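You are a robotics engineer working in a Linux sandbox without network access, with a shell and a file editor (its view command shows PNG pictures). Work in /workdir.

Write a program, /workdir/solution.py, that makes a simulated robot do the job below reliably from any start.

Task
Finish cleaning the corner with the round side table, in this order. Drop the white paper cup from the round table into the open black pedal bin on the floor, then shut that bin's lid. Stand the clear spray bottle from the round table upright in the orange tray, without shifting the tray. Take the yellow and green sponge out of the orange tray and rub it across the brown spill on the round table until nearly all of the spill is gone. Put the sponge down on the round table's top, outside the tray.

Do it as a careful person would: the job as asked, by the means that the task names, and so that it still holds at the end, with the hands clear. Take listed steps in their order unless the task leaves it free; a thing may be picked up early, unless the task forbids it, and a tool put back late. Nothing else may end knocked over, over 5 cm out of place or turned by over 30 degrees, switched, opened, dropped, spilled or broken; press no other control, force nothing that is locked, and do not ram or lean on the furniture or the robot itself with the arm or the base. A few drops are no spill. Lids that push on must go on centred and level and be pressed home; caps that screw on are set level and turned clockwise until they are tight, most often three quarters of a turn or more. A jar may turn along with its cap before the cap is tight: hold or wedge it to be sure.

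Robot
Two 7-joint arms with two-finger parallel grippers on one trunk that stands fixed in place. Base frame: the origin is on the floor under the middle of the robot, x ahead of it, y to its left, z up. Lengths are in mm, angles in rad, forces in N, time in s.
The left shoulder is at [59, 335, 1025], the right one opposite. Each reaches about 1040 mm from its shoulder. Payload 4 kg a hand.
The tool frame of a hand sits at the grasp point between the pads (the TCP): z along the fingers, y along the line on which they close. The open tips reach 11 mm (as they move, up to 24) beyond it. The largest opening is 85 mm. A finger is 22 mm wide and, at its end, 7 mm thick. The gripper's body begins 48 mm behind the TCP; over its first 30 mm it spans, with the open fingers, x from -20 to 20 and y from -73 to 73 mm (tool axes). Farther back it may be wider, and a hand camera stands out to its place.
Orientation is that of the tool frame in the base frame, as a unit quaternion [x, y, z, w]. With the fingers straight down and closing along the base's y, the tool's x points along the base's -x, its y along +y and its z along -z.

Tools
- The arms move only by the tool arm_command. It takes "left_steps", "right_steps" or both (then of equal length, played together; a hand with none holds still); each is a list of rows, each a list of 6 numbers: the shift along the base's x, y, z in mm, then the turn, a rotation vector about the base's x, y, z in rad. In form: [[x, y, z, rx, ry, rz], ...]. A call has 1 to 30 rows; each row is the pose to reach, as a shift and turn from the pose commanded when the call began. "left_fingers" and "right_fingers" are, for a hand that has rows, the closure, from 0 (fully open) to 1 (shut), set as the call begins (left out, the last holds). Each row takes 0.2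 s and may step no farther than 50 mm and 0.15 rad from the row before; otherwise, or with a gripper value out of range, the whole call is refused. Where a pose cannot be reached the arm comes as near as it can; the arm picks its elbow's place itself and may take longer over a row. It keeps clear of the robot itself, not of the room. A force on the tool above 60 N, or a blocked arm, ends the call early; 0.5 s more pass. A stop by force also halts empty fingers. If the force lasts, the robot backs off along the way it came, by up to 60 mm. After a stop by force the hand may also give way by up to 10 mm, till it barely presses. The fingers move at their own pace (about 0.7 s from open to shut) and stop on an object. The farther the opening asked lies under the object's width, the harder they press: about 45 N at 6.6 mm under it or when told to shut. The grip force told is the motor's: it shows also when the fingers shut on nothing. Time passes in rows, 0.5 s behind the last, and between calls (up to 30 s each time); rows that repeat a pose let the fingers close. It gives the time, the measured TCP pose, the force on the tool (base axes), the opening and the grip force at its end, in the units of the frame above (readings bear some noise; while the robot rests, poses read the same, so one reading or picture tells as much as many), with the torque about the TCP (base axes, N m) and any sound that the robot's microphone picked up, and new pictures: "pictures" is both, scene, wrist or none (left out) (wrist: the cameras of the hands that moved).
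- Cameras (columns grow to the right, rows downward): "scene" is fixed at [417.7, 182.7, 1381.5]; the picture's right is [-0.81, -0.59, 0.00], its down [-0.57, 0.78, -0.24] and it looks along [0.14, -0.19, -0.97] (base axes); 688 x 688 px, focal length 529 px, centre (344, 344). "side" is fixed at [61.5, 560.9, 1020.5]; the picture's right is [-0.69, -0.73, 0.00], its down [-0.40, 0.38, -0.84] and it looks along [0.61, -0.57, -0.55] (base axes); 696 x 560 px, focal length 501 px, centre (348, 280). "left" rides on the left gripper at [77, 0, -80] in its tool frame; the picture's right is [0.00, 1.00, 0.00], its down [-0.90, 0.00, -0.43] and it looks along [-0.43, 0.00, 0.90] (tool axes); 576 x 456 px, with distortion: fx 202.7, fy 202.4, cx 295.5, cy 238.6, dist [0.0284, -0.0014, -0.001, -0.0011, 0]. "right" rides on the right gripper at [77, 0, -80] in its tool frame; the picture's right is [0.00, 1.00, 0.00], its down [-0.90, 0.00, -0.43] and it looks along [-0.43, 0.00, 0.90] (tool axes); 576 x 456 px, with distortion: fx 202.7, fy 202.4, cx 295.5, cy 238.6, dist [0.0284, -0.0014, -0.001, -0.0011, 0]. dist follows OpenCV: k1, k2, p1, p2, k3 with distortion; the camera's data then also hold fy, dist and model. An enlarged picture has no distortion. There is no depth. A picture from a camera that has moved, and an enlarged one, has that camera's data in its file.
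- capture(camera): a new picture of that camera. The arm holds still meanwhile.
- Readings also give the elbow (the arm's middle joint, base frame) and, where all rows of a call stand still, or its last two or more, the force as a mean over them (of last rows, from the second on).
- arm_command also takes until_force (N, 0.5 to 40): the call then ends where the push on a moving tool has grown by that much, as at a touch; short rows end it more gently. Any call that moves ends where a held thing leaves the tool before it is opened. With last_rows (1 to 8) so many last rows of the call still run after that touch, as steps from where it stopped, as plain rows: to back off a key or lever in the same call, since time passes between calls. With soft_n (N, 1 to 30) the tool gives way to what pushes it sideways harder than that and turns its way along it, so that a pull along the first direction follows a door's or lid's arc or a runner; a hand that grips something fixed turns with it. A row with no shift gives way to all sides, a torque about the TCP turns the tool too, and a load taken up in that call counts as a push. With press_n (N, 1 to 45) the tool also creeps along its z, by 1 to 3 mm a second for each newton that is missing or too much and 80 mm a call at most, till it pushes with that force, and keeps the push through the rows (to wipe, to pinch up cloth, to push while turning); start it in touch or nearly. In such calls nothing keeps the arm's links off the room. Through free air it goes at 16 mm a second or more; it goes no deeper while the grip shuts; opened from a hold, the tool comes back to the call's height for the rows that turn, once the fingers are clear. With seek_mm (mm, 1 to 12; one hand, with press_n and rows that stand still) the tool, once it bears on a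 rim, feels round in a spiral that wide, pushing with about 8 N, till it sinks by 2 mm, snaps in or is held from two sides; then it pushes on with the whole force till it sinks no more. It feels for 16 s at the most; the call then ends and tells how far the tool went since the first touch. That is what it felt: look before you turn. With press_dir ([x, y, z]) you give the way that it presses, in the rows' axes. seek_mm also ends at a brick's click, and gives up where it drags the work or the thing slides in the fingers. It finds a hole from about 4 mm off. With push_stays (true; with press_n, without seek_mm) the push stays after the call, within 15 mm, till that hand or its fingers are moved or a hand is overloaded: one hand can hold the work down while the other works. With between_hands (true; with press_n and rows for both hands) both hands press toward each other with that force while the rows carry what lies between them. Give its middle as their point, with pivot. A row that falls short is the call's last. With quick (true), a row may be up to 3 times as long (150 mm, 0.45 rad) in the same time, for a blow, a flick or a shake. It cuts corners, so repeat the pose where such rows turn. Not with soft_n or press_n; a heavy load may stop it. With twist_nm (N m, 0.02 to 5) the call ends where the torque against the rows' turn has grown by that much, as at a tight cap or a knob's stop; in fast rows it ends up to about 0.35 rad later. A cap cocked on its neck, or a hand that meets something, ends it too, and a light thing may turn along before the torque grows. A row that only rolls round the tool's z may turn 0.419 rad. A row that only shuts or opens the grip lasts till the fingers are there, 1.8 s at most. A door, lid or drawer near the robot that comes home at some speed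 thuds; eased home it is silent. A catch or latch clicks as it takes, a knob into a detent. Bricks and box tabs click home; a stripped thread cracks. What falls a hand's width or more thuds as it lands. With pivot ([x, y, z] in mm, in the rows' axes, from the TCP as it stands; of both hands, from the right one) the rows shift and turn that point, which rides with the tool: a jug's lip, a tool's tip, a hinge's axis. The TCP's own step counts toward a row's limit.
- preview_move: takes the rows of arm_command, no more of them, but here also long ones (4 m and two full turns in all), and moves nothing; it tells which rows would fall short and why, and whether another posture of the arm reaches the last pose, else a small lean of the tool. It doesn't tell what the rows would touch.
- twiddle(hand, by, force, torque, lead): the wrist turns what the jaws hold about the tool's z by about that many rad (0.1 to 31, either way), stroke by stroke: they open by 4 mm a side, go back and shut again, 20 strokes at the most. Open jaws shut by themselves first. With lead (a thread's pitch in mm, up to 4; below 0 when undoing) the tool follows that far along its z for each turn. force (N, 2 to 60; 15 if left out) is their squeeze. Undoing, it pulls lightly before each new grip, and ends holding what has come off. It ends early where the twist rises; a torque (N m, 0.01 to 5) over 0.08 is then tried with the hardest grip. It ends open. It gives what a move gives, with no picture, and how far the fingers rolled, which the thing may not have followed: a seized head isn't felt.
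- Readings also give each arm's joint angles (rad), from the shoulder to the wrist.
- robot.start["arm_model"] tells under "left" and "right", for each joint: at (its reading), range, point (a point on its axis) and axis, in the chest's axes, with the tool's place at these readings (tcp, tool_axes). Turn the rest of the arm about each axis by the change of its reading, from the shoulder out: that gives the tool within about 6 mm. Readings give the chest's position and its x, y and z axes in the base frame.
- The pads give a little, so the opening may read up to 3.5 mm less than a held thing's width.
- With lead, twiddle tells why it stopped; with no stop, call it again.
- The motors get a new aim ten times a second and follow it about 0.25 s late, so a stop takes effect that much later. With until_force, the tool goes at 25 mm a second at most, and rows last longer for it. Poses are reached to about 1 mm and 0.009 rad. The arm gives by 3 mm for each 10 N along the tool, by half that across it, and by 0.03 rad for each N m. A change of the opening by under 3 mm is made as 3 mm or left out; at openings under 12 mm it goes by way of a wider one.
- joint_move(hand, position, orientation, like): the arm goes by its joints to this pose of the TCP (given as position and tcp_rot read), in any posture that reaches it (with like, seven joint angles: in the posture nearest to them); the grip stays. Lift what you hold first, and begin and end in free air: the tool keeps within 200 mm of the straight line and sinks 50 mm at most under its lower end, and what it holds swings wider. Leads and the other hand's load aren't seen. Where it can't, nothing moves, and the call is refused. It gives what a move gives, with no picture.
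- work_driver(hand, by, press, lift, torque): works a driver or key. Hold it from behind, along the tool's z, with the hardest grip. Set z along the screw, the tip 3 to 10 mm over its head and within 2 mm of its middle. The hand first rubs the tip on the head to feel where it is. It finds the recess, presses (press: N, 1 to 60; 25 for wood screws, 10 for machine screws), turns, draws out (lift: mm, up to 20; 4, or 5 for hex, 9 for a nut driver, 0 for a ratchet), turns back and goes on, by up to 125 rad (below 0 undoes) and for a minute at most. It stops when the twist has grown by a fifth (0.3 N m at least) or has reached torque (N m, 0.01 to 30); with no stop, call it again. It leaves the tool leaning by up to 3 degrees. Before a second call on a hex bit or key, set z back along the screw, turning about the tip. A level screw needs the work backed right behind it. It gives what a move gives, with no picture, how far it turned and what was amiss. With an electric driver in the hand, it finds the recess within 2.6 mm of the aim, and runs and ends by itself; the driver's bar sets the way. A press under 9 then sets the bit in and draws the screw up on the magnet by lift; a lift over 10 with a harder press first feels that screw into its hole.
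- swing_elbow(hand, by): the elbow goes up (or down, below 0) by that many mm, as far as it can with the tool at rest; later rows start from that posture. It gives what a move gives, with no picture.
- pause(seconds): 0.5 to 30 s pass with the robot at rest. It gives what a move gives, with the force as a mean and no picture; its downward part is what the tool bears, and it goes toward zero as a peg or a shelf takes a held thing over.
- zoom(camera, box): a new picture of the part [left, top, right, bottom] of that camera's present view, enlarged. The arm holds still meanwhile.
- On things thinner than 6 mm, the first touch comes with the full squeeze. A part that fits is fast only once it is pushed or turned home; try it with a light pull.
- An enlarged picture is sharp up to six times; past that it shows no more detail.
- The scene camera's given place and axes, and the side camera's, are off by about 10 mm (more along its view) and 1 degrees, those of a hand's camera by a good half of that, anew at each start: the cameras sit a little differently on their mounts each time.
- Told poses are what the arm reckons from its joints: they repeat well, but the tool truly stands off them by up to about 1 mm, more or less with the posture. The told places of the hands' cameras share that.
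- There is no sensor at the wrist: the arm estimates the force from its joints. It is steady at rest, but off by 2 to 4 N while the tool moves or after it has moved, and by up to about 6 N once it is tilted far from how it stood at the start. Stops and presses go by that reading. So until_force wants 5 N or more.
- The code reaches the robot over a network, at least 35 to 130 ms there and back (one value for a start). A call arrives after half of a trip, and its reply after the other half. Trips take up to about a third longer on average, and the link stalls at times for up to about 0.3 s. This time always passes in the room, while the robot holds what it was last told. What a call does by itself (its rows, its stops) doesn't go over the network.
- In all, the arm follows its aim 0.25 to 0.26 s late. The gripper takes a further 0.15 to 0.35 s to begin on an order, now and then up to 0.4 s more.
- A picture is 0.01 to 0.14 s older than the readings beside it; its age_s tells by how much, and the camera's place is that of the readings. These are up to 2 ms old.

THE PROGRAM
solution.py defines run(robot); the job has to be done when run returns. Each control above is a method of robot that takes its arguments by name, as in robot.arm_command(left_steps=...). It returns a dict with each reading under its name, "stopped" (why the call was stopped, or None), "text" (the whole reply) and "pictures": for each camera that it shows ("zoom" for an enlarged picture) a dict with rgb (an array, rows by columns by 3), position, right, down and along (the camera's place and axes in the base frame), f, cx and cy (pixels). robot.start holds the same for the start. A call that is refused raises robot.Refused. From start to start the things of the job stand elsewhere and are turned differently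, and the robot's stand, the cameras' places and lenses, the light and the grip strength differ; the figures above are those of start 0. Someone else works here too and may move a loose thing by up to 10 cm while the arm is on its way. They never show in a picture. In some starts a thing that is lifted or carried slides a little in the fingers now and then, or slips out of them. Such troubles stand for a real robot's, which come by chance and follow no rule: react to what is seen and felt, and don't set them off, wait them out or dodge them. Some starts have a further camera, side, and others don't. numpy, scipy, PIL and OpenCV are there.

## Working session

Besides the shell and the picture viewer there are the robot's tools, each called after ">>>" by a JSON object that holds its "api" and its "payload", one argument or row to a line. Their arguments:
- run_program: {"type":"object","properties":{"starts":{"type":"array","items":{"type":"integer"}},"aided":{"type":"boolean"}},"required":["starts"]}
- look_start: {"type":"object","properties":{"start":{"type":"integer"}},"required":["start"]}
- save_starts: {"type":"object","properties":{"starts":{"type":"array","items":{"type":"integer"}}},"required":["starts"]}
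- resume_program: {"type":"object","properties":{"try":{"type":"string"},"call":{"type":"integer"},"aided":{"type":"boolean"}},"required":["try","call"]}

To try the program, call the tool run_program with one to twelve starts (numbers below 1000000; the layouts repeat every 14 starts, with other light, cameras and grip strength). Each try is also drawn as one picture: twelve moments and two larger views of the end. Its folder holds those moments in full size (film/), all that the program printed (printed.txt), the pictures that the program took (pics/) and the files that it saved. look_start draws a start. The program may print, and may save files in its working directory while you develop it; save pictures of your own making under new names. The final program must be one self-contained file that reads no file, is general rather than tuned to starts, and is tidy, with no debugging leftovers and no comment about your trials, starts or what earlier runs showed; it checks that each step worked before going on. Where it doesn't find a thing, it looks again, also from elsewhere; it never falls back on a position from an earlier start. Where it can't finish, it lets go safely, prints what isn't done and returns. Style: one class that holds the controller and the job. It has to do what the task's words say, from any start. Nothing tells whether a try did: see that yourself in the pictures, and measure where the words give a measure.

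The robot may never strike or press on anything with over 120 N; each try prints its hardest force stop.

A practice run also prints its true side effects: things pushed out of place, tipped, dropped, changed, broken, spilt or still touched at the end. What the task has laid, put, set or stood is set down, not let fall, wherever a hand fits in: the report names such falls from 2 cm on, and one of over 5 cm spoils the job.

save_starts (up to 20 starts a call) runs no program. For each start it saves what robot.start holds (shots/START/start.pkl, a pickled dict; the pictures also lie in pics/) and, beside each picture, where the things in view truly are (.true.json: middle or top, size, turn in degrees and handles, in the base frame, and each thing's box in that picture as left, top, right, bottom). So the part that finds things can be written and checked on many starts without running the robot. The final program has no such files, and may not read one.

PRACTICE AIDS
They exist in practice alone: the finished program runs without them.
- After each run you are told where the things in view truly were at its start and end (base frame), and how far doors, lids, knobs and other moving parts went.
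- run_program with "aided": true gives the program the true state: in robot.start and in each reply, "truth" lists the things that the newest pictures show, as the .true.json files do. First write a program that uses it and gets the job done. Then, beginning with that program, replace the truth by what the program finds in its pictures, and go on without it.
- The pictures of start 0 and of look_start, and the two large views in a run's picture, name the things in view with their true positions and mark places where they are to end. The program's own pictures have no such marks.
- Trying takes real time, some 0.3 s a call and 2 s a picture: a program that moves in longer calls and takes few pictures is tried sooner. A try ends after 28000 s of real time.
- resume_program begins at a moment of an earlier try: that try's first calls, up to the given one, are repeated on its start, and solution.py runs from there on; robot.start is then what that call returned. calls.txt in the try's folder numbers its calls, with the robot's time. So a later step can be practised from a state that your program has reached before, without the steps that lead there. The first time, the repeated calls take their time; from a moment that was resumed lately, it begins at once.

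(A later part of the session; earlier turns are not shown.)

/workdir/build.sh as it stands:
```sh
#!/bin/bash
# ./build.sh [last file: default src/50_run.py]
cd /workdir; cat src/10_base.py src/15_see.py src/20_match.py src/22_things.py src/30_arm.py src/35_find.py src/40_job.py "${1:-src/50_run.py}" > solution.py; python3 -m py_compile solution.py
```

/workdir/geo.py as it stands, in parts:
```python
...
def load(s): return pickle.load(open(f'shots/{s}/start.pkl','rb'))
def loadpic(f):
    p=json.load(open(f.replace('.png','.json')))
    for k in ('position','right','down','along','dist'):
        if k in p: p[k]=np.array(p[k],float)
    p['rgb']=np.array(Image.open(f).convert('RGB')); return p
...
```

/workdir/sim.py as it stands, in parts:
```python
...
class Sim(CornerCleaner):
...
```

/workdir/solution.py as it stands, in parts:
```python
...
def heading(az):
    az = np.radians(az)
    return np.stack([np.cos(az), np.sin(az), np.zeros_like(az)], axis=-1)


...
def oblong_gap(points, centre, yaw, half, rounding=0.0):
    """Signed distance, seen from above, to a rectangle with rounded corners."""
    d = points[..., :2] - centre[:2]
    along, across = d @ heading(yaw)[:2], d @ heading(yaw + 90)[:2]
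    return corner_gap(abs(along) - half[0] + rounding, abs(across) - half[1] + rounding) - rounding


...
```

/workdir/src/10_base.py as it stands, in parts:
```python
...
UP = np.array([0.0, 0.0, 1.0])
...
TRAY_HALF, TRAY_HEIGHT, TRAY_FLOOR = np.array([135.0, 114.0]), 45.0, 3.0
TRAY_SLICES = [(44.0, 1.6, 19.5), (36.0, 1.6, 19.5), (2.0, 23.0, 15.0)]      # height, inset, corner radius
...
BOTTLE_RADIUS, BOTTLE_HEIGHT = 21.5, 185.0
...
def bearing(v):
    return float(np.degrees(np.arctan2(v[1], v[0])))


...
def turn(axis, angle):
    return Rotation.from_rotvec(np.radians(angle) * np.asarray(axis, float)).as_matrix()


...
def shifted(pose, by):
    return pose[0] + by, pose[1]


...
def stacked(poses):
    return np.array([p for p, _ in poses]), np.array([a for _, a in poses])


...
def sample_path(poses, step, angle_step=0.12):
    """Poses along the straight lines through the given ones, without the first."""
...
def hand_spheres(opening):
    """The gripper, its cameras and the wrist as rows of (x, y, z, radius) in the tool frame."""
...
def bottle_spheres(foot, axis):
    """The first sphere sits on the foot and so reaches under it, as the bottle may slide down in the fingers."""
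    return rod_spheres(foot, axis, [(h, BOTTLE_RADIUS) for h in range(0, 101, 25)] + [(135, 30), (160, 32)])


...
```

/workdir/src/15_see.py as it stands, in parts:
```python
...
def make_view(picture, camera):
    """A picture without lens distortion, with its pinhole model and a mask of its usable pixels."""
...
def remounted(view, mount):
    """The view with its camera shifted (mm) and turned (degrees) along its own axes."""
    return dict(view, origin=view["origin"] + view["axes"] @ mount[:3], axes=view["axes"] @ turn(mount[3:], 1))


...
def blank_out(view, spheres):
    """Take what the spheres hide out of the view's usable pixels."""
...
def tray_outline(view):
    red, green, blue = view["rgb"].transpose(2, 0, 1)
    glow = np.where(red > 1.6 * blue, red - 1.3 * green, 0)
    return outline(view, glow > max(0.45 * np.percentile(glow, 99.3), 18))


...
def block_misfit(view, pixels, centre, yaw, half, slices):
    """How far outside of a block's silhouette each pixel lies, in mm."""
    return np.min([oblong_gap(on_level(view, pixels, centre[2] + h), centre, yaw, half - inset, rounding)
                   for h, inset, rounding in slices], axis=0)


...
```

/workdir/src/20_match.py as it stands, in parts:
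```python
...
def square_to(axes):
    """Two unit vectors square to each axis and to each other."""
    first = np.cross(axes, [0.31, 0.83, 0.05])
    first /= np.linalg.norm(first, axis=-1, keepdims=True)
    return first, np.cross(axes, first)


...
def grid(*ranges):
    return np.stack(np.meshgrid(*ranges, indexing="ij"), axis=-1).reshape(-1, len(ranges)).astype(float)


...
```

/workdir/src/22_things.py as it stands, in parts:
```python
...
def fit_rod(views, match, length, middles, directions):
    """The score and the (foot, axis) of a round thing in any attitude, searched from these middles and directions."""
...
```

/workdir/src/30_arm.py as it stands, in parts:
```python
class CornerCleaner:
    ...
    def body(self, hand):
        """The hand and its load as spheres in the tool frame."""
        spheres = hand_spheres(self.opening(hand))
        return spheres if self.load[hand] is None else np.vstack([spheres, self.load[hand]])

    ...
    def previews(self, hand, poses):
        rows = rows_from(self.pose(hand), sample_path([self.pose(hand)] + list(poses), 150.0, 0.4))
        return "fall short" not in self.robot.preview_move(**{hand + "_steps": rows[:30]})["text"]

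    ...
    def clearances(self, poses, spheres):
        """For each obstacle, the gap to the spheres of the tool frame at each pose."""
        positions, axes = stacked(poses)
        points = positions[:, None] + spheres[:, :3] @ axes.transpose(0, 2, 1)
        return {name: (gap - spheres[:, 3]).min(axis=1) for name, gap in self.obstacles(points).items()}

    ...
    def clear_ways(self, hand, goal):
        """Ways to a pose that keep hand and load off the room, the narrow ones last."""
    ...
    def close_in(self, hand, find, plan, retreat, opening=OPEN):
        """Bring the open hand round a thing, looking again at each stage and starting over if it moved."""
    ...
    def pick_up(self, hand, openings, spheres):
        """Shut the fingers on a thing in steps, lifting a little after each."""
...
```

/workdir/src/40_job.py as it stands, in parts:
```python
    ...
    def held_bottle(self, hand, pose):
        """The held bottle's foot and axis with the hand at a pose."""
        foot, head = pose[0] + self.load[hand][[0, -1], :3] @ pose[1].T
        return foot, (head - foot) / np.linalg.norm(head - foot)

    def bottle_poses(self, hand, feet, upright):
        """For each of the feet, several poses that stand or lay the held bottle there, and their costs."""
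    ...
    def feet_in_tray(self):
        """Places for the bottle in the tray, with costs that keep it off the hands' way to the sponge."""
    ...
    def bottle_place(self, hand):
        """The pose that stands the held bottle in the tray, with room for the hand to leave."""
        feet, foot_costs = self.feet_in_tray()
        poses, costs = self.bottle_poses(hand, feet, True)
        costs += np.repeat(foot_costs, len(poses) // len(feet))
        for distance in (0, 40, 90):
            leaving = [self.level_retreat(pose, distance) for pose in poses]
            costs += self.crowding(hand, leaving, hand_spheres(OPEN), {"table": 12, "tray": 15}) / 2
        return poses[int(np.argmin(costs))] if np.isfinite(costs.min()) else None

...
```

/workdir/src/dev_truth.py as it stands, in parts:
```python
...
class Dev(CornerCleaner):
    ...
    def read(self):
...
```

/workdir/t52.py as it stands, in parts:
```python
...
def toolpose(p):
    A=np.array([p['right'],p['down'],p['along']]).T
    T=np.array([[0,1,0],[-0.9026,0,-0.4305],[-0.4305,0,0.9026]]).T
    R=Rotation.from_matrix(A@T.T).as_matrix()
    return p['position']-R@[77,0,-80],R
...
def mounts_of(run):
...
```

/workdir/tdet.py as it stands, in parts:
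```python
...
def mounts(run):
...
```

```bash
cd /workdir && cat t19.py && cat sim.py | head -70 && cat > t54.py <<'EOF'
from t52 import *
run='035_start254'; ok,c=mounts_of(run); print(ok,c.tray)
P=lambda n: loadpic(f'runs/{run}/pics/{n}.png')
def view(n,w=41):
    cam='scene' if 'zoom' in n else n.split('_')[1]
    v=remounted(make_view(P(n),cam),c.mounts[cam]); 
    pose=toolpose(P('100_right' if n!='096_right' else n)); s=hand_spheres(w); blank_out(v,np.c_[pose[0]+s[:,:3]@pose[1].T,s[:,3]+2]); return v
for n in('080_zoom','096_right','100_right','101_zoom','142_zoom','213_zoom'):
    v=view(n); px=tray_outline(v)
    fit=least_squares(lambda p: block_misfit(v,px,np.r_[p[:2],521],p[2],TRAY_HALF,TRAY_SLICES),np.r_[c.tray[0][:2],c.tray[1]],loss='cauchy',f_scale=1.5); print(n,fit.x.round(1))
pose=toolpose(P('100_right')); V=[view(n) for n in('100_right','101_zoom','104_left')]
middles=pose[0]+grid(range(-27,28,9),range(-27,28,9),range(-45,10,9))
sc,(foot,axis)=fit_rod(V,bottle_match,BOTTLE_HEIGHT,middles,UP+grid(range(-6,7),range(-6,7),[0])/8)
print(sc,foot,axis,np.degrees(np.arccos(axis[2])),'tcp',pose[0],'held at',(pose[0]-foot)@axis)
print('in hand',(foot-pose[0])@pose[1],axis@pose[1])
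EOF
python3 t54.py
```

```text
from t16 import *
go([(st,None,None,['bin_the_cup','shut_the_lid','stand_the_bottle','wipe_the_spill','put_the_sponge_down']) for st in range(14)])
"""offline: the real planner on a kinematic stand-in, with true places; things can be displaced"""
import sys,os,time,numpy as np
from data import code
from mock import Mock
G=code('10_base.py','15_see.py','20_match.py','22_things.py','30_arm.py','35_find.py','40_job.py'); globals().update(G)
U=heading(-45.); V=heading(45.)
NAMES={'cup':'used paper cup','bottle':'spray bottle','sponge':'sponge'}
class Sim(CornerCleaner):
    def __init__(s,start,moves={}):
        super().__init__(Mock(start,{NAMES[k]:v for k,v in moves.items()})); s.log=[]; s.wiped=0
        for h in s.arms: s.take_rest_posture(h)
        s.survey()
    def survey(s):
        T=s.robot.T; s.table=np.array(T['spot']['top'])+[138,53,0]; s.desk=(s.table+46*U+239*UP,U)
        t=T['orange tray']; s.tray=(np.array(t['top'])-3*UP,t['yaw']); s.place_bin(None)
        s.cup,s.bottle,s.sponge=s.cup_in(None),s.bottle_in(None),s.sponge_in(None); return True
    def look(s,*a): return None
    def place_tray(s,v): return True
    def place_bin(s,v): T=s.robot.T; s.bin=(np.r_[T['inner pail']['centre'][:2],312.],48.,T['floor bin lid']['now']); return True
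    def held(s,n): return any(v[0]==NAMES[n] for v in s.robot.held.values())
    def cup_in(s,v):
        c=np.array(s.robot.T['used paper cup']['centre']); return None if s.held('cup') or c[2]<500 else (np.r_[c[:2],521.],UP)
    def bottle_in(s,v):
        c=np.array(s.robot.T['spray bottle']['centre']); return None if s.held('bottle') else (s.support(c[None,:2])[0],UP)
    def sponge_in(s,v):
        t=s.robot.T['sponge']; c=np.array(t['corners']); e=max((c[1]-c[0],c[2]-c[1]),key=lambda v:np.linalg.norm(v[:2]))
        return None if s.held('sponge') else s.flat_sponge(np.array(t['centre']),wrap(bearing(e),180))
    def cup_in_bin(s,hand=None): return s.robot.T['used paper cup']['centre'][2]<500
    def find_spill(s,hand=None):
        o=np.array(s.robot.T['spot']['top'])
        if s.spill is None: s.spill=s.remains=np.array([o+a*U+b*V for a in range(-72,73,3) for b in range(-56,57,3) if (a/72)**2+(b/56)**2<1])
        return True
    def rub(s,hand,first,last):
        ok=super().rub(hand,first,last)
        if ok:
            c=s.load[hand][:,:3].mean(axis=0); az=bearing(first[1][:,2])
            s.remains=s.remains[np.min([oblong_gap(s.remains,p+a@c,az,SPONGE_HALF) for p,a in sample_path([first,last],5.)+[first]],axis=0)>-5]
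        return ok
    def travel(s,hand,goal,step=35.):
        ok=super().travel(hand,goal,step)
        if not ok:
            import inspect; s.log.append('travel:'+hand[0]+':'+inspect.stack(0)[1].function)
        return ok
    def command(s,hand,rows,**o):
        start=s.pose(hand); ok=super().command(hand,rows,**o)
        if s.state['stopped']=='fall short': s.log.append('short')
        if 'until_force' in o and rows[-1][2]<-5 and abs(rows[-1][0])<1 or 'press_n' in o or hand+'_fingers' in o: return ok
        poses=sample_path([start]+[(start[0]+r[:3],Rotation.from_rotvec(r[3:]).as_matrix()@start[1]) for r in np.array(rows)],6.)
        for n,g in s.clearances(poses,hand_spheres(s.opening(hand))).items():
            if g.min()<1 and n not in('lid','sponge','bin') and not(n=='cup' and s.opening(hand)<40 and 'until_force' in o): s.log.append(f'graze:{n}{g.min():.0f}')
        if s.load[hand] is not None:
            for n,g in s.clearances(poses,s.load[hand]).items():
                if g.min()<1 and n not in('table',): s.log.append(f'loadgraze:{n}{g.min():.0f}')
        return ok
    def room(s,p): return round((p-s.table)@U),round((p-s.table)@V)
def legal(c,name,d):
    """is the displaced thing on the table and clear of the others"""
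    t=getattr(c,name); p=t[0]+d
    if name=='sponge': S=sponge_spheres(p+(0 if c.in_tray(p) else -3)*UP,t[1])
    else: S=rod_spheres(p,UP,[(30,24),(55,33)] if name=='cup' else [(25,22),(50,22),(100,22),(150,36)])
    setattr(c,name,None); g=c.obstacles(S[:,:3]); setattr(c,name,t)
    return all((g[k]-S[:,3]).min()>3 for k in g if k!='table') and np.linalg.norm((p-c.table)[:2])<TABLE_RADIUS-35
def ascii_map(c,name,f,R=100,step=20):
    t=getattr(c,name)
    for a in range(R,-R-1,-step):
        row=''
        for b in range(R,-R-1,-step):
            d=a*U+b*V
            if np.hypot(a,b)>R+1: row+='    '; continue
            if not legal(c,name,d): row+='   .'; continue
True (array([8.33825504e+02, 5.23870725e-01, 5.21000000e+02]), np.float64(-57.077563081297164))
080_zoom [ 8.34e+02  6.00e-01 -5.70e+01]
096_right [830.8  -4.4 -58.5]
100_right [829.7  -5.2 -59.1]
101_zoom [829.6  -4.3 -58.8]
142_zoom [829.6  -4.4 -58.8]
213_zoom [829.6  -4.5 -58.8]
0.4368901736080147 [787.74209401 -94.20402649 559.33477175] [0.47322052 0.11653485 0.87320213] 29.167092622985393 tcp [827.01499257 -85.67455254 660.80596892] held at 108.18358834145675
in hand [-109.08090973   -3.134081      1.74614222] [0.99285195 0.02721972 0.11620713]
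```

```bash
cd /workdir && cat > t55.py <<'EOF'
"""clearance of a slid and tipped bottle from the tray on the way to its place"""
from sim import *
from multiprocessing import Pool
def one(st):
    c=Sim(st); c.cup=None; c.robot.T['used paper cup']['centre'][2]=80; hand='right'; c.bin=(c.bin[0],48.,0.)
    ok=c.close_in(hand,c.find_bottle,c.bottle_grasps,c.level_retreat)
    sp,c.bottle=bottle_spheres(*c.bottle),None
    c.pick_up(hand,[36],sp); place=c.bottle_place(hand); goal=shifted(place,HOVER*UP)
    way=next(w for w in c.clear_ways(hand,goal) if c.previews(hand,w))
    path=sample_path([c.pose(hand)]+way,4.)
    def solid(foot,axis):
        a,b=square_to(axis); t=np.linspace(0,6.283,17)[:,None]
        return np.vstack([np.c_[foot+h*axis+19*(np.cos(t)*a+np.sin(t)*b),np.full(17,2.5)] for h in(2.5,15,30)])
    out=[]
    f0,h0=c.load[hand][[0,-1],:3]; a0=(h0-f0)/160
    for foot,axis in((f0,a0),(f0-26*a0,a0),(np.array([-109,-3,1.7]),np.array([.993,.027,.116]))):
        S=solid(foot,axis); g=c.clearances(path,S)
        down=[shifted(goal,-d*UP) for d in range(0,HOVER+1,2)]; gd=c.clearances(down,S); k=np.flatnonzero(gd['table']>3)
        out.append(f"way {g['tray'].min():4.0f} low {gd['tray'][k].min() if len(k) else 99:4.0f}")
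    foot=c.held_bottle(hand,place)[0]; loc=(foot-c.tray[0])@turn(UP,c.tray[1])
    hs=c.clearances(path,c.body(hand))
    return f"{st:2d} place {loc[:2].round()} az {bearing(place[1][:,2]):.0f} len {sum(np.linalg.norm(np.diff(stacked(path)[0],axis=0),axis=1)):.0f} top {stacked(path)[0][:,2].max():.0f} desk {hs['desk'].min():.0f} | "+' | '.join(out)
HOVER=int(sys.argv[1])
for l in Pool(4).map(one,range(14)): print(l)
EOF
python3 t55.py 38; python3 t55.py 70
```

```text
 0 place [72. 48.] az 18 len 424 top 716 desk 17 | way   28 low   20 | way   21 low   20 | way   17 low   36
 1 place [72. 48.] az 18 len 424 top 716 desk 17 | way   28 low   20 | way   21 low   20 | way   17 low   36
 2 place [72. 48.] az 19 len 420 top 716 desk 17 | way   28 low   20 | way   20 low   20 | way   16 low   35
 3 place [72. 48.] az 19 len 419 top 716 desk 17 | way   28 low   20 | way   20 low   20 | way   16 low   35
 4 place [72. 48.] az 17 len 427 top 716 desk 17 | way   28 low   20 | way   21 low   20 | way   17 low   37
 5 place [72. 48.] az 16 len 428 top 716 desk 17 | way   28 low   20 | way   21 low   20 | way   17 low   37
 6 place [72. 48.] az 21 len 416 top 716 desk 16 | way   28 low   20 | way   20 low   20 | way   16 low   34
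 7 place [72. 48.] az 13 len 435 top 716 desk 17 | way   28 low   20 | way   22 low   20 | way   18 low   39
 8 place [72. 48.] az 19 len 419 top 716 desk 17 | way   28 low   20 | way   20 low   20 | way   16 low   35
 9 place [72. 48.] az 18 len 424 top 716 desk 17 | way   28 low   20 | way   21 low   20 | way   17 low   36
10 place [72. 48.] az 21 len 415 top 716 desk 16 | way   28 low   20 | way   20 low   20 | way   16 low   33
11 place [72. 48.] az 16 len 428 top 716 desk 17 | way   28 low   20 | way   21 low   20 | way   17 low   37
12 place [72. 48.] az 13 len 435 top 716 desk 17 | way   28 low   20 | way   22 low   20 | way   18 low   39
13 place [72. 48.] az 19 len 419 top 716 desk 17 | way   28 low   20 | way   20 low   20 | way   16 low   35
 0 place [72. 48.] az 18 len 404 top 698 desk 17 | way   38 low   20 | way   15 low   20 | way   15 low   36
 1 place [72. 48.] az 18 len 405 top 698 desk 17 | way   38 low   20 | way   15 low   20 | way   15 low   36
 2 place [72. 48.] az 19 len 401 top 698 desk 17 | way   38 low   20 | way   16 low   20 | way   15 low   35
 3 place [72. 48.] az 19 len 400 top 698 desk 17 | way   38 low   20 | way   16 low   20 | way   15 low   35
 4 place [72. 48.] az 17 len 408 top 698 desk 17 | way   38 low   20 | way   15 low   20 | way   15 low   37
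 5 place [72. 48.] az 16 len 409 top 698 desk 17 | way   37 low   20 | way   15 low   20 | way   15 low   37
 6 place [72. 48.] az 21 len 396 top 698 desk 17 | way   39 low   20 | way   16 low   20 | way   15 low   34
 7 place [72. 48.] az 13 len 395 top 723 desk 16 | way   31 low   20 | way    7 low   20 | way   25 low   39
 8 place [72. 48.] az 19 len 400 top 698 desk 17 | way   38 low   20 | way   16 low   20 | way   15 low   35
 9 place [72. 48.] az 18 len 404 top 698 desk 17 | way   38 low   20 | way   15 low   20 | way   15 low   36
10 place [72. 48.] az 21 len 396 top 698 desk 17 | way   39 low   20 | way   16 low   20 | way   15 low   33
11 place [72. 48.] az 16 len 409 top 698 desk 17 | way   37 low   20 | way   15 low   20 | way   15 low   37
12 place [72. 48.] az 13 len 395 top 723 desk 16 | way   31 low   20 | way    7 low   20 | way   25 low   39
13 place [72. 48.] az 19 len 400 top 698 desk 17 | way   38 low   20 | way   16 low   20 | way   15 low   35
```

```bash
cd /workdir && python3 - <<'EOF'
p='src/40_job.py'; s=open(p).read()
old='''        """The pose that stands the held bottle in the tray, with room for the hand to leave."""
        feet, foot_costs = self.feet_in_tray()
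        poses, costs = self.bottle_poses(hand, feet, True)
        costs += np.repeat(foot_costs, len(poses) // len(feet))
'''
new='''        """The pose that stands the held bottle in the tray, with room for its foot to swing and the hand to leave."""
        feet, foot_costs = self.feet_in_tray()
        poses, costs = self.bottle_poses(hand, feet, True)
        costs += np.repeat(foot_costs, len(poses) // len(feet))
        swung = np.array([self.held_bottle(hand, pose)[0] - 60 * heading(bearing(pose[1][:, 2])) for pose in poses])
        costs += np.clip(oblong_gap(swung, *self.tray, TRAY_HALF - 45) / 40, 0, 1)
'''
assert old in s; open(p,'w').write(s.replace(old,new))
EOF
./build.sh; awk 'length>120' solution.py | wc -l
cat > t56.py <<'EOF'
from sim import *
from multiprocessing import Pool
def one(st):
    c=Sim(st); c.cup=None; c.robot.T['used paper cup']['centre'][2]=80; hand='right'; c.bin=(c.bin[0],48.,0.)
    c.close_in(hand,c.find_bottle,c.bottle_grasps,c.level_retreat)
    sp,c.bottle=bottle_spheres(*c.bottle),None
    c.pick_up(hand,[36],sp); rng=np.random.default_rng(st); tray,sponge,desk=c.tray,c.sponge,c.desk; out=[]
    for k in range(8):
        c.tray=(tray[0]+np.r_[rng.normal(0,2,2),0],tray[1]+rng.normal(0,.7)); c.sponge=(sponge[0]+np.r_[rng.normal(0,3,2),0],sponge[1]); c.desk=(desk[0]+rng.normal(0,5)*desk[1],desk[1])
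        foot=c.held_bottle(hand,c.bottle_place(hand))[0]; out.append(tuple(((foot-c.tray[0])@turn(UP,c.tray[1]))[:2].round().astype(int).tolist()))
    from collections import Counter
    return st,dict(Counter(out))
for l in Pool(4).map(one,range(14)): print(l)
EOF
python3 t56.py; python3 t55.py 38 | head -3; python3 t19.py | tail -15
```

```text
0
(0, {(72, 48): 8})
(1, {(72, 48): 8})
(2, {(72, 48): 8})
(3, {(72, 48): 8})
(4, {(72, 48): 8})
(5, {(72, 48): 8})
(6, {(72, 48): 8})
(7, {(72, 48): 8})
(8, {(72, 48): 8})
(9, {(72, 48): 8})
(10, {(72, 48): 8})
(11, {(72, 48): 8})
(12, {(72, 48): 8})
(13, {(72, 48): 8})
 0 place [72. 48.] az 18 len 424 top 716 desk 17 | way   28 low   20 | way   21 low   20 | way   17 low   36
 1 place [72. 48.] az 18 len 424 top 716 desk 17 | way   28 low   20 | way   21 low   20 | way   17 low   36
 2 place [72. 48.] az 19 len 420 top 716 desk 17 | way   28 low   20 | way   20 low   20 | way   16 low   35
0 None (-195, -134) 00000 (-21, 115) {} 7
1 None (-178, -143) 00000 (-21, 115) {} 7
2 None (25, -132) 00000 (-22, 115) {} 7
3 None (-196, -120) 00000 (-22, 115) {} 7
4 None (-213, -112) 00000 (-22, 115) {} 7
5 None (-197, -129) 00000 (-21, 115) {} 7
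6 None (-180, -128) 00000 (-21, 115) {} 7
7 None (-190, -127) 00000 (-21, 115) {} 7
8 None (-192, -132) 00000 (-22, 115) {} 7
9 None (-173, -170) 00000 (-21, 115) {} 7
10 None (-173, -148) 00000 (-21, 115) {} 7
11 None (-197, -129) 00000 (-21, 115) {} 7
12 None (-195, -126) 00000 (-21, 115) {} 7
13 None (-213, -112) 00000 (-22, 115) {} 7
14 cases
```

>>> {"api": "run_program", "payload": {
  "starts": [254,140]
}}

```text
start 254: the program ran to its end; ended at 237 s after 149 calls; force stops 0; side effects: none; picture: runs/036_start254/film.png
truly, at the start (base frame, mm): used paper cup middle [772.0, -243.0, 556.0], turned -127.0 degrees; inner pail middle [571.0, 260.0, 173.0], turned -42.0 degrees; floor bin lid middle [688.0, 390.0, 427.0], turned to 98.0 degrees (shut 0.0, open 98.0); spray bottle middle [707.0, -297.0, 593.0], turned -45.0 degrees; orange tray top [835.0, 0.0, 524.0], turned -57.0 degrees; sponge middle [802.0, 50.0, 540.0]; round side table top [710.0, -185.0, 521.0], turned -45.0 degrees; clear spray bottle trigger middle [689.0, -278.0, 672.0], turned to -0.0 degrees (shut 0.0, open 20.0); spray head middle [701.0, -291.0, 618.0], turned -45.0 degrees
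truly, at the end (base frame, mm): used paper cup middle [550.0, 283.0, 88.0], turned -39.0 degrees; inner pail middle [571.0, 260.0, 173.0], turned -42.0 degrees; floor bin lid middle [584.0, 275.0, 331.0], turned to -0.0 degrees (shut 0.0, open 98.0); spray bottle middle [913.0, -35.0, 596.0], turned -21.0 degrees; orange tray top [835.0, 0.0, 524.0], turned -57.0 degrees; sponge middle [706.0, -175.0, 537.0]; round side table top [710.0, -185.0, 521.0], turned -45.0 degrees
truly, parts that move: floor bin lid turns from 0 (shut) to 98 (open) degrees: 98 at the start, -0 to 98 on the way, -0 at the end; clear spray bottle trigger turns from 0 (shut) to 20 (open) degrees: -0 at the start, -0 to -0 on the way, -0 at the end; floor bin pail handle turns from 0 (shut) to 180 (open) degrees: -0 at the start, -0 to -0 on the way, -0 at the end; floor bin pedal turns from 0 (shut) to 10 (open) degrees: -0 at the start, -0 to -0 on the way, -0 at the end
The corner is clean.

start 140: the program ran to its end; ended at 254 s after 154 calls; force stops 0; side effects: none; picture: runs/036_start140/film.png
truly, at the start (base frame, mm): used paper cup middle [580.0, -124.0, 556.0], turned -56.0 degrees; inner pail middle [536.0, 225.0, 173.0], turned -42.0 degrees; floor bin lid middle [653.0, 355.0, 427.0], turned to 98.0 degrees (shut 0.0, open 98.0); spray bottle middle [672.0, -332.0, 593.0], turned -45.0 degrees; orange tray top [800.0, -36.0, 524.0], turned -57.0 degrees; sponge middle [767.0, 14.0, 540.0]; round side table top [675.0, -220.0, 521.0], turned -45.0 degrees; clear spray bottle trigger middle [653.0, -313.0, 672.0], turned to -0.0 degrees (shut 0.0, open 20.0); spray head middle [666.0, -326.0, 618.0], turned -45.0 degrees; plastic tray middle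 [800.0, -36.0, 543.0], turned -57.0 degrees
truly, at the end (base frame, mm): used paper cup middle [582.0, 217.0, 88.0], turned -21.0 degrees; inner pail middle [536.0, 225.0, 173.0], turned -42.0 degrees; floor bin lid middle [549.0, 240.0, 331.0], turned to -0.0 degrees (shut 0.0, open 98.0); spray bottle middle [878.0, -70.0, 596.0], turned -18.0 degrees; orange tray top [800.0, -36.0, 524.0], turned -57.0 degrees; sponge middle [670.0, -214.0, 537.0]; round side table top [675.0, -220.0, 521.0], turned -45.0 degrees
truly, parts that move: floor bin lid turns from 0 (shut) to 98 (open) degrees: 98 at the start, -0 to 98 on the way, -0 at the end; clear spray bottle trigger turns from 0 (shut) to 20 (open) degrees: -0 at the start, -0 to -0 on the way, -0 at the end; floor bin pail handle turns from 0 (shut) to 180 (open) degrees: -0 at the start, -0 to -0 on the way, -0 at the end; floor bin pedal turns from 0 (shut) to 10 (open) degrees: -0 at the start, -0 to -0 on the way, -0 at the end
The corner is clean.
```

>>> {"api": "run_program", "payload": {
  "starts": [199,200,201,202,203,204,205,206,207,208,209,268]
}}

```text
start 199: the program ran to its end; ended at 244 s after 149 calls; force stops 0; side effects: none; picture: runs/037_start199/film.png
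truly, at the start (base frame, mm): used paper cup middle [625.0, -78.0, 556.0], turned -8.0 degrees; inner pail middle [571.0, 260.0, 173.0], turned -42.0 degrees; floor bin lid middle [688.0, 390.0, 427.0], turned to 98.0 degrees (shut 0.0, open 98.0); spray bottle middle [707.0, -297.0, 593.0], turned -45.0 degrees; orange tray top [835.0, 0.0, 524.0], turned -57.0 degrees; sponge middle [802.0, 50.0, 540.0]; round side table top [710.0, -185.0, 521.0], turned -45.0 degrees; clear spray bottle trigger middle [689.0, -278.0, 672.0], turned to -0.0 degrees (shut 0.0, open 20.0); spray head middle [701.0, -291.0, 618.0], turned -45.0 degrees
truly, at the end (base frame, mm): used paper cup middle [603.0, 256.0, 88.0], turned 11.0 degrees; inner pail middle [571.0, 260.0, 173.0], turned -42.0 degrees; floor bin lid middle [585.0, 275.0, 331.0], turned to -0.0 degrees (shut 0.0, open 98.0); spray bottle middle [915.0, -35.0, 596.0], turned -19.0 degrees; orange tray top [835.0, 0.0, 524.0], turned -57.0 degrees; sponge middle [706.0, -175.0, 537.0]; round side table top [710.0, -185.0, 521.0], turned -45.0 degrees
truly, parts that move: floor bin lid turns from 0 (shut) to 98 (open) degrees: 98 at the start, -0 to 98 on the way, -0 at the end; clear spray bottle trigger turns from 0 (shut) to 20 (open) degrees: -0 at the start, -0 to -0 on the way, -0 at the end; floor bin pail handle turns from 0 (shut) to 180 (open) degrees: -0 at the start, -0 to -0 on the way, -0 at the end; floor bin pedal turns from 0 (shut) to 10 (open) degrees: -0 at the start, -0 to -0 on the way, -0 at the end
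The corner is clean.

start 200: the program ran to its end; ended at 250 s after 153 calls; force stops 0; side effects: none; picture: runs/037_start200/film.png
truly, at the start (base frame, mm): used paper cup middle [653.0, -96.0, 556.0], turned -41.0 degrees; inner pail middle [607.0, 225.0, 173.0], turned -42.0 degrees; floor bin lid middle [723.0, 355.0, 427.0], turned to 98.0 degrees (shut 0.0, open 98.0); spray bottle middle [743.0, -332.0, 593.0], turned -45.0 degrees; orange tray top [870.0, -36.0, 524.0], turned -57.0 degrees; sponge middle [838.0, 15.0, 540.0]; round side table top [745.0, -220.0, 521.0], turned -45.0 degrees; clear spray bottle trigger middle [724.0, -313.0, 672.0], turned to -0.0 degrees (shut 0.0, open 20.0); spray head middle [737.0, -326.0, 618.0], turned -45.0 degrees
truly, at the end (base frame, mm): used paper cup middle [639.0, 217.0, 88.0], turned -15.0 degrees; inner pail middle [607.0, 225.0, 173.0], turned -42.0 degrees; floor bin lid middle [620.0, 240.0, 331.0], turned to -0.0 degrees (shut 0.0, open 98.0); spray bottle middle [948.0, -69.0, 596.0], turned -28.0 degrees; orange tray top [871.0, -36.0, 524.0], turned -57.0 degrees; sponge middle [742.0, -213.0, 537.0]; round side table top [745.0, -220.0, 521.0], turned -45.0 degrees
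truly, parts that move: floor bin lid turns from 0 (shut) to 98 (open) degrees: 98 at the start, -0 to 98 on the way, -0 at the end; clear spray bottle trigger turns from 0 (shut) to 20 (open) degrees: -0 at the start, -0 to -0 on the way, -0 at the end; floor bin pail handle turns from 0 (shut) to 180 (open) degrees: -0 at the start, -0 to -0 on the way, -0 at the end; floor bin pedal turns from 0 (shut) to 10 (open) degrees: -0 at the start, -0 to -0 on the way, -0 at the end
The corner is clean.

start 201: the program ran to its end; ended at 249 s after 149 calls; force stops 0; side effects: none; picture: runs/037_start201/film.png
truly, at the start (base frame, mm): used paper cup middle [547.0, -155.0, 556.0], turned -146.0 degrees; inner pail middle [501.0, 190.0, 173.0], turned -42.0 degrees; floor bin lid middle [617.0, 320.0, 427.0], turned to 98.0 degrees (shut 0.0, open 98.0); spray bottle middle [637.0, -367.0, 593.0], turned -45.0 degrees; orange tray top [764.0, -71.0, 524.0], turned -57.0 degrees; sponge middle [732.0, -21.0, 540.0]; round side table top [639.0, -256.0, 521.0], turned -45.0 degrees; spray head middle [631.0, -361.0, 618.0], turned -45.0 degrees; clear spray bottle trigger middle [618.0, -349.0, 672.0], turned to -0.0 degrees (shut 0.0, open 20.0); plastic tray middle [764.0, -71.0, 543.0], turned -57.0 degrees; round side table middle [777.0, -203.0, 261.0], turned -45.0 degrees
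truly, at the end (base frame, mm): used paper cup middle [525.0, 174.0, 88.0], turned -97.0 degrees; inner pail middle [501.0, 190.0, 173.0], turned -42.0 degrees; floor bin lid middle [514.0, 204.0, 331.0], turned to -0.0 degrees (shut 0.0, open 98.0); spray bottle middle [845.0, -104.0, 596.0], turned -28.0 degrees; orange tray top [764.0, -71.0, 524.0], turned -57.0 degrees; sponge middle [637.0, -249.0, 537.0]; round side table top [639.0, -256.0, 521.0], turned -45.0 degrees
truly, parts that move: floor bin lid turns from 0 (shut) to 98 (open) degrees: 98 at the start, -0 to 98 on the way, -0 at the end; clear spray bottle trigger turns from 0 (shut) to 20 (open) degrees: -0 at the start, -0 to -0 on the way, -0 at the end; floor bin pail handle turns from 0 (shut) to 180 (open) degrees: -0 at the start, -0 to -0 on the way, -0 at the end; floor bin pedal turns from 0 (shut) to 10 (open) degrees: -0 at the start, -0 to -0 on the way, -0 at the end
The corner is clean.

start 202: the program ran to its end; ended at 287 s after 261 calls; force stops 0; side effects: none; picture: runs/037_start202/film.png
truly, at the start (base frame, mm): used paper cup middle [559.0, -95.0, 556.0], turned 17.0 degrees; inner pail middle [501.0, 260.0, 173.0], turned -42.0 degrees; floor bin lid middle [617.0, 390.0, 427.0], turned to 98.0 degrees (shut 0.0, open 98.0); spray bottle middle [637.0, -297.0, 593.0], turned -45.0 degrees; orange tray top [764.0, 0.0, 524.0], turned -57.0 degrees; sponge middle [732.0, 50.0, 540.0]; round side table top [639.0, -185.0, 521.0], turned -45.0 degrees; clear spray bottle trigger middle [618.0, -278.0, 672.0], turned to -0.0 degrees (shut 0.0, open 20.0); spray head middle [630.0, -291.0, 618.0], turned -45.0 degrees; plastic tray middle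 [764.0, 0.0, 543.0], turned -57.0 degrees; round side table middle [777.0, -132.0, 261.0], turned -45.0 degrees
truly, at the end (base frame, mm): used paper cup middle [550.0, 248.0, 88.0], turned 30.0 degrees; inner pail middle [501.0, 260.0, 173.0], turned -42.0 degrees; floor bin lid middle [514.0, 275.0, 331.0], turned to -0.0 degrees (shut 0.0, open 98.0); spray bottle middle [859.0, -32.0, 596.0], turned -23.0 degrees; orange tray top [764.0, 0.0, 524.0], turned -57.0 degrees; sponge middle [633.0, -183.0, 537.0]; round side table top [639.0, -185.0, 521.0], turned -45.0 degrees
truly, parts that move: floor bin lid turns from 0 (shut) to 98 (open) degrees: 98 at the start, -0 to 98 on the way, -0 at the end; clear spray bottle trigger turns from 0 (shut) to 20 (open) degrees: -0 at the start, -0 to -0 on the way, -0 at the end; floor bin pail handle turns from 0 (shut) to 180 (open) degrees: -0 at the start, -0 to -0 on the way, -0 at the end; floor bin pedal turns from 0 (shut) to 10 (open) degrees: -0 at the start, -0 to -0 on the way, -0 at the end
The corner is clean.

start 203: the program ran to its end; ended at 252 s after 153 calls; force stops 0; side effects: none; picture: runs/037_start203/film.png
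truly, at the start (base frame, mm): used paper cup middle [589.0, -193.0, 556.0], turned 142.0 degrees; inner pail middle [536.0, 154.0, 173.0], turned -42.0 degrees; floor bin lid middle [653.0, 284.0, 427.0], turned to 98.0 degrees (shut 0.0, open 98.0); spray bottle middle [672.0, -403.0, 593.0], turned -45.0 degrees; orange tray top [800.0, -106.0, 524.0], turned -57.0 degrees; sponge middle [767.0, -56.0, 540.0]; round side table top [675.0, -291.0, 521.0], turned -45.0 degrees; clear spray bottle trigger middle [653.0, -384.0, 672.0], turned to -0.0 degrees (shut 0.0, open 20.0); spray head middle [666.0, -397.0, 618.0], turned -45.0 degrees; plastic tray middle [800.0, -106.0, 543.0], turned -57.0 degrees; round side table middle [813.0, -238.0, 261.0], turned -45.0 degrees
truly, at the end (base frame, mm): used paper cup middle [571.0, 131.0, 88.0], turned 172.0 degrees; inner pail middle [536.0, 154.0, 173.0], turned -42.0 degrees; floor bin lid middle [549.0, 169.0, 331.0], turned to -0.0 degrees (shut 0.0, open 98.0); spray bottle middle [879.0, -141.0, 596.0], turned -27.0 degrees; orange tray top [800.0, -106.0, 524.0], turned -57.0 degrees; sponge middle [674.0, -285.0, 537.0]; round side table top [675.0, -291.0, 521.0], turned -45.0 degrees
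truly, parts that move: floor bin lid turns from 0 (shut) to 98 (open) degrees: 98 at the start, -0 to 98 on the way, -0 at the end; clear spray bottle trigger turns from 0 (shut) to 20 (open) degrees: -0 at the start, -0 to -0 on the way, -0 at the end; floor bin pail handle turns from 0 (shut) to 180 (open) degrees: -0 at the start, -0 to -0 on the way, -0 at the end; floor bin pedal turns from 0 (shut) to 10 (open) degrees: -0 at the start, -0 to -0 on the way, -0 at the end
The corner is clean.

start 204: the program ran to its end; ended at 232 s after 148 calls; force stops 0; side effects: none; picture: runs/037_start204/film.png
truly, at the start (base frame, mm): used paper cup middle [619.0, -90.0, 556.0], turned -32.0 degrees; inner pail middle [571.0, 260.0, 173.0], turned -42.0 degrees; floor bin lid middle [688.0, 390.0, 427.0], turned to 98.0 degrees (shut 0.0, open 98.0); spray bottle middle [707.0, -297.0, 593.0], turned -45.0 degrees; orange tray top [835.0, 0.0, 524.0], turned -57.0 degrees; sponge middle [802.0, 50.0, 540.0]; round side table top [710.0, -185.0, 521.0], turned -45.0 degrees; clear spray bottle trigger middle [689.0, -278.0, 672.0], turned to -0.0 degrees (shut 0.0, open 20.0); spray head middle [701.0, -291.0, 618.0], turned -45.0 degrees
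truly, at the end (base frame, mm): used paper cup middle [586.0, 242.0, 88.0], turned 6.0 degrees; inner pail middle [571.0, 260.0, 173.0], turned -42.0 degrees; floor bin lid middle [585.0, 275.0, 331.0], turned to -0.0 degrees (shut 0.0, open 98.0); spray bottle middle [915.0, -34.0, 596.0], turned -28.0 degrees; orange tray top [835.0, 0.0, 524.0], turned -57.0 degrees; sponge middle [704.0, -176.0, 537.0]; round side table top [710.0, -185.0, 521.0], turned -45.0 degrees
truly, parts that move: floor bin lid turns from 0 (shut) to 98 (open) degrees: 98 at the start, -0 to 98 on the way, -0 at the end; clear spray bottle trigger turns from 0 (shut) to 20 (open) degrees: -0 at the start, -0 to -0 on the way, -0 at the end; floor bin pail handle turns from 0 (shut) to 180 (open) degrees: -0 at the start, -0 to -0 on the way, -0 at the end; floor bin pedal turns from 0 (shut) to 10 (open) degrees: -0 at the start, -0 to -0 on the way, -0 at the end
The corner is clean.

start 205: the program ran to its end; ended at 247 s after 150 calls; force stops 0; side effects: none; picture: runs/037_start205/film.png
truly, at the start (base frame, mm): used paper cup middle [571.0, -165.0, 556.0], turned 141.0 degrees; inner pail middle [536.0, 225.0, 173.0], turned -42.0 degrees; floor bin lid middle [653.0, 355.0, 427.0], turned to 98.0 degrees (shut 0.0, open 98.0); spray bottle middle [672.0, -332.0, 593.0], turned -45.0 degrees; orange tray top [800.0, -36.0, 524.0], turned -57.0 degrees; sponge middle [767.0, 14.0, 540.0]; round side table top [675.0, -220.0, 521.0], turned -45.0 degrees; clear spray bottle trigger middle [653.0, -313.0, 672.0], turned to -0.0 degrees (shut 0.0, open 20.0); spray head middle [666.0, -326.0, 618.0], turned -45.0 degrees; plastic tray middle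 [800.0, -36.0, 543.0], turned -57.0 degrees
truly, at the end (base frame, mm): used paper cup middle [554.0, 217.0, 88.0], turned 173.0 degrees; inner pail middle [536.0, 225.0, 173.0], turned -42.0 degrees; floor bin lid middle [549.0, 240.0, 331.0], turned to -0.0 degrees (shut 0.0, open 98.0); spray bottle middle [878.0, -69.0, 596.0], turned -27.0 degrees; orange tray top [800.0, -36.0, 524.0], turned -57.0 degrees; sponge middle [670.0, -210.0, 537.0]; round side table top [675.0, -220.0, 521.0], turned -45.0 degrees
truly, parts that move: floor bin lid turns from 0 (shut) to 98 (open) degrees: 98 at the start, -0 to 98 on the way, -0 at the end; clear spray bottle trigger turns from 0 (shut) to 20 (open) degrees: -0 at the start, -0 to -0 on the way, -0 at the end; floor bin pail handle turns from 0 (shut) to 180 (open) degrees: -0 at the start, -0 to -0 on the way, -0 at the end; floor bin pedal turns from 0 (shut) to 10 (open) degrees: -0 at the start, -0 to -0 on the way, -0 at the end
The corner is clean.

start 206: the program ran to its end; ended at 254 s after 150 calls; force stops 0; side effects: none; picture: runs/037_start206/film.png
truly, at the start (base frame, mm): used paper cup middle [550.0, -114.0, 556.0], turned -143.0 degrees; inner pail middle [501.0, 260.0, 173.0], turned -42.0 degrees; floor bin lid middle [617.0, 390.0, 427.0], turned to 98.0 degrees (shut 0.0, open 98.0); spray bottle middle [637.0, -297.0, 593.0], turned -45.0 degrees; orange tray top [764.0, 0.0, 524.0], turned -57.0 degrees; sponge middle [732.0, 50.0, 540.0]; round side table top [639.0, -185.0, 521.0], turned -45.0 degrees; clear spray bottle trigger middle [618.0, -278.0, 672.0], turned to -0.0 degrees (shut 0.0, open 20.0); spray head middle [630.0, -291.0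, 618.0], turned -45.0 degrees; plastic tray middle [764.0, 0.0, 543.0], turned -57.0 degrees; round side table middle [777.0, -132.0, 261.0], turned -45.0 degrees
truly, at the end (base frame, mm): used paper cup middle [540.0, 251.0, 88.0], turned -117.0 degrees; inner pail middle [501.0, 260.0, 173.0], turned -42.0 degrees; floor bin lid middle [514.0, 275.0, 331.0], turned to -0.0 degrees (shut 0.0, open 98.0); spray bottle middle [843.0, -36.0, 596.0], turned -19.0 degrees; orange tray top [764.0, 0.0, 524.0], turned -57.0 degrees; sponge middle [636.0, -178.0, 537.0]; round side table top [639.0, -185.0, 521.0], turned -45.0 degrees
truly, parts that move: floor bin lid turns from 0 (shut) to 98 (open) degrees: 98 at the start, -0 to 98 on the way, -0 at the end; clear spray bottle trigger turns from 0 (shut) to 20 (open) degrees: -0 at the start, -0 to -0 on the way, -0 at the end; floor bin pail handle turns from 0 (shut) to 180 (open) degrees: -0 at the start, -0 to -0 on the way, -0 at the end; floor bin pedal turns from 0 (shut) to 10 (open) degrees: -0 at the start, -0 to -0 on the way, -0 at the end
The corner is clean.

start 207: the program ran to its end; ended at 261 s after 154 calls; force stops 0; side effects: none; picture: runs/037_start207/film.png
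truly, at the start (base frame, mm): used paper cup middle [547.0, -155.0, 556.0], turned 61.0 degrees; inner pail middle [501.0, 190.0, 173.0], turned -42.0 degrees; floor bin lid middle [617.0, 320.0, 427.0], turned to 98.0 degrees (shut 0.0, open 98.0); spray bottle middle [637.0, -367.0, 593.0], turned -45.0 degrees; orange tray top [764.0, -71.0, 524.0], turned -57.0 degrees; sponge middle [732.0, -21.0, 540.0]; round side table top [639.0, -256.0, 521.0], turned -45.0 degrees; clear spray bottle trigger middle [618.0, -349.0, 672.0], turned to -0.0 degrees (shut 0.0, open 20.0); spray head middle [631.0, -361.0, 618.0], turned -45.0 degrees; plastic tray middle [764.0, -71.0, 543.0], turned -57.0 degrees
truly, at the end (base frame, mm): used paper cup middle [532.0, 192.0, 88.0], turned 74.0 degrees; inner pail middle [501.0, 190.0, 173.0], turned -42.0 degrees; floor bin lid middle [514.0, 204.0, 331.0], turned to -0.0 degrees (shut 0.0, open 98.0); spray bottle middle [844.0, -106.0, 596.0], turned -26.0 degrees; orange tray top [764.0, -71.0, 524.0], turned -57.0 degrees; sponge middle [639.0, -247.0, 537.0]; round side table top [639.0, -256.0, 521.0], turned -45.0 degrees
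truly, parts that move: floor bin lid turns from 0 (shut) to 98 (open) degrees: 98 at the start, -0 to 98 on the way, -0 at the end; clear spray bottle trigger turns from 0 (shut) to 20 (open) degrees: -0 at the start, -0 to -0 on the way, -0 at the end; floor bin pail handle turns from 0 (shut) to 180 (open) degrees: -0 at the start, -0 to -0 on the way, -0 at the end; floor bin pedal turns from 0 (shut) to 10 (open) degrees: -0 at the start, -0 to -0 on the way, -0 at the end
The corner is clean.

start 208: the program ran to its end; ended at 262 s after 154 calls; force stops 0; side effects: none; picture: runs/037_start208/film.png
truly, at the start (base frame, mm): used paper cup middle [586.0, -189.0, 556.0], turned 71.0 degrees; inner pail middle [536.0, 154.0, 173.0], turned -42.0 degrees; floor bin lid middle [653.0, 284.0, 427.0], turned to 98.0 degrees (shut 0.0, open 98.0); spray bottle middle [672.0, -403.0, 593.0], turned -45.0 degrees; orange tray top [800.0, -106.0, 524.0], turned -57.0 degrees; sponge middle [767.0, -56.0, 540.0]; round side table top [675.0, -291.0, 521.0], turned -45.0 degrees; clear spray bottle trigger middle [653.0, -384.0, 672.0], turned to -0.0 degrees (shut 0.0, open 20.0); spray head middle [666.0, -397.0, 618.0], turned -45.0 degrees; plastic tray middle [800.0, -106.0, 543.0], turned -57.0 degrees
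truly, at the end (base frame, mm): used paper cup middle [558.0, 141.0, 88.0], turned 111.0 degrees; inner pail middle [536.0, 154.0, 173.0], turned -42.0 degrees; floor bin lid middle [549.0, 169.0, 331.0], turned to -0.0 degrees (shut 0.0, open 98.0); spray bottle middle [879.0, -141.0, 596.0], turned -26.0 degrees; orange tray top [800.0, -106.0, 524.0], turned -57.0 degrees; sponge middle [670.0, -281.0, 537.0]; round side table top [675.0, -291.0, 521.0], turned -45.0 degrees
truly, parts that move: floor bin lid turns from 0 (shut) to 98 (open) degrees: 98 at the start, -0 to 98 on the way, -0 at the end; clear spray bottle trigger turns from 0 (shut) to 20 (open) degrees: -0 at the start, -0 to -0 on the way, -0 at the end; floor bin pail handle turns from 0 (shut) to 180 (open) degrees: -0 at the start, -0 to -0 on the way, -0 at the end; floor bin pedal turns from 0 (shut) to 10 (open) degrees: -0 at the start, -0 to -0 on the way, -0 at the end
The corner is clean.

start 209: the program ran to its end; ended at 241 s after 149 calls; force stops 0; side effects: none; picture: runs/037_start209/film.png
truly, at the start (base frame, mm): used paper cup middle [618.0, -61.0, 556.0], turned -130.0 degrees; inner pail middle [571.0, 260.0, 173.0], turned -42.0 degrees; floor bin lid middle [688.0, 390.0, 427.0], turned to 98.0 degrees (shut 0.0, open 98.0); spray bottle middle [707.0, -297.0, 593.0], turned -45.0 degrees; orange tray top [835.0, 0.0, 524.0], turned -57.0 degrees; sponge middle [802.0, 50.0, 540.0]; round side table top [710.0, -185.0, 521.0], turned -45.0 degrees; clear spray bottle trigger middle [689.0, -278.0, 672.0], turned to -0.0 degrees (shut 0.0, open 20.0); spray head middle [701.0, -291.0, 618.0], turned -45.0 degrees
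truly, at the end (base frame, mm): used paper cup middle [618.0, 241.0, 88.0], turned -108.0 degrees; inner pail middle [571.0, 260.0, 173.0], turned -42.0 degrees; floor bin lid middle [584.0, 275.0, 331.0], turned to -0.0 degrees (shut 0.0, open 98.0); spray bottle middle [914.0, -35.0, 596.0], turned -21.0 degrees; orange tray top [835.0, 0.0, 524.0], turned -57.0 degrees; sponge middle [707.0, -178.0, 537.0]; round side table top [710.0, -185.0, 521.0], turned -45.0 degrees
truly, parts that move: floor bin lid turns from 0 (shut) to 98 (open) degrees: 98 at the start, -0 to 98 on the way, -0 at the end; clear spray bottle trigger turns from 0 (shut) to 20 (open) degrees: -0 at the start, -0 to -0 on the way, -0 at the end; floor bin pail handle turns from 0 (shut) to 180 (open) degrees: -0 at the start, -0 to -0 on the way, -0 at the end; floor bin pedal turns from 0 (shut) to 10 (open) degrees: -0 at the start, -0 to -0 on the way, -0 at the end
The corner is clean.

start 268: the program ran to its end; ended at 246 s after 150 calls; force stops 0; side effects: none; picture: runs/037_start268/film.png
truly, at the start (base frame, mm): used paper cup middle [772.0, -243.0, 556.0], turned -127.0 degrees; inner pail middle [571.0, 260.0, 173.0], turned -42.0 degrees; floor bin lid middle [688.0, 390.0, 427.0], turned to 98.0 degrees (shut 0.0, open 98.0); spray bottle middle [707.0, -297.0, 593.0], turned -45.0 degrees; orange tray top [835.0, 0.0, 524.0], turned -57.0 degrees; sponge middle [802.0, 50.0, 540.0]; round side table top [710.0, -185.0, 521.0], turned -45.0 degrees
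truly, at the end (base frame, mm): used paper cup middle [550.0, 287.0, 88.0], turned -46.0 degrees; inner pail middle [571.0, 260.0, 173.0], turned -42.0 degrees; floor bin lid middle [585.0, 275.0, 331.0], turned to -0.0 degrees (shut 0.0, open 98.0); spray bottle middle [913.0, -36.0, 596.0], turned -20.0 degrees; orange tray top [835.0, 0.0, 524.0], turned -57.0 degrees; sponge middle [707.0, -176.0, 537.0]; round side table top [710.0, -185.0, 521.0], turned -45.0 degrees
truly, parts that move: floor bin lid turns from 0 (shut) to 98 (open) degrees: 98 at the start, -0 to 98 on the way, -0 at the end; clear spray bottle trigger turns from 0 (shut) to 20 (open) degrees: -0 at the start, -0 to -0 on the way, -0 at the end; floor bin pail handle turns from 0 (shut) to 180 (open) degrees: -0 at the start, -0 to -0 on the way, -0 at the end; floor bin pedal turns from 0 (shut) to 10 (open) degrees: -0 at the start, -0 to -0 on the way, -0 at the end
The corner is clean.
```

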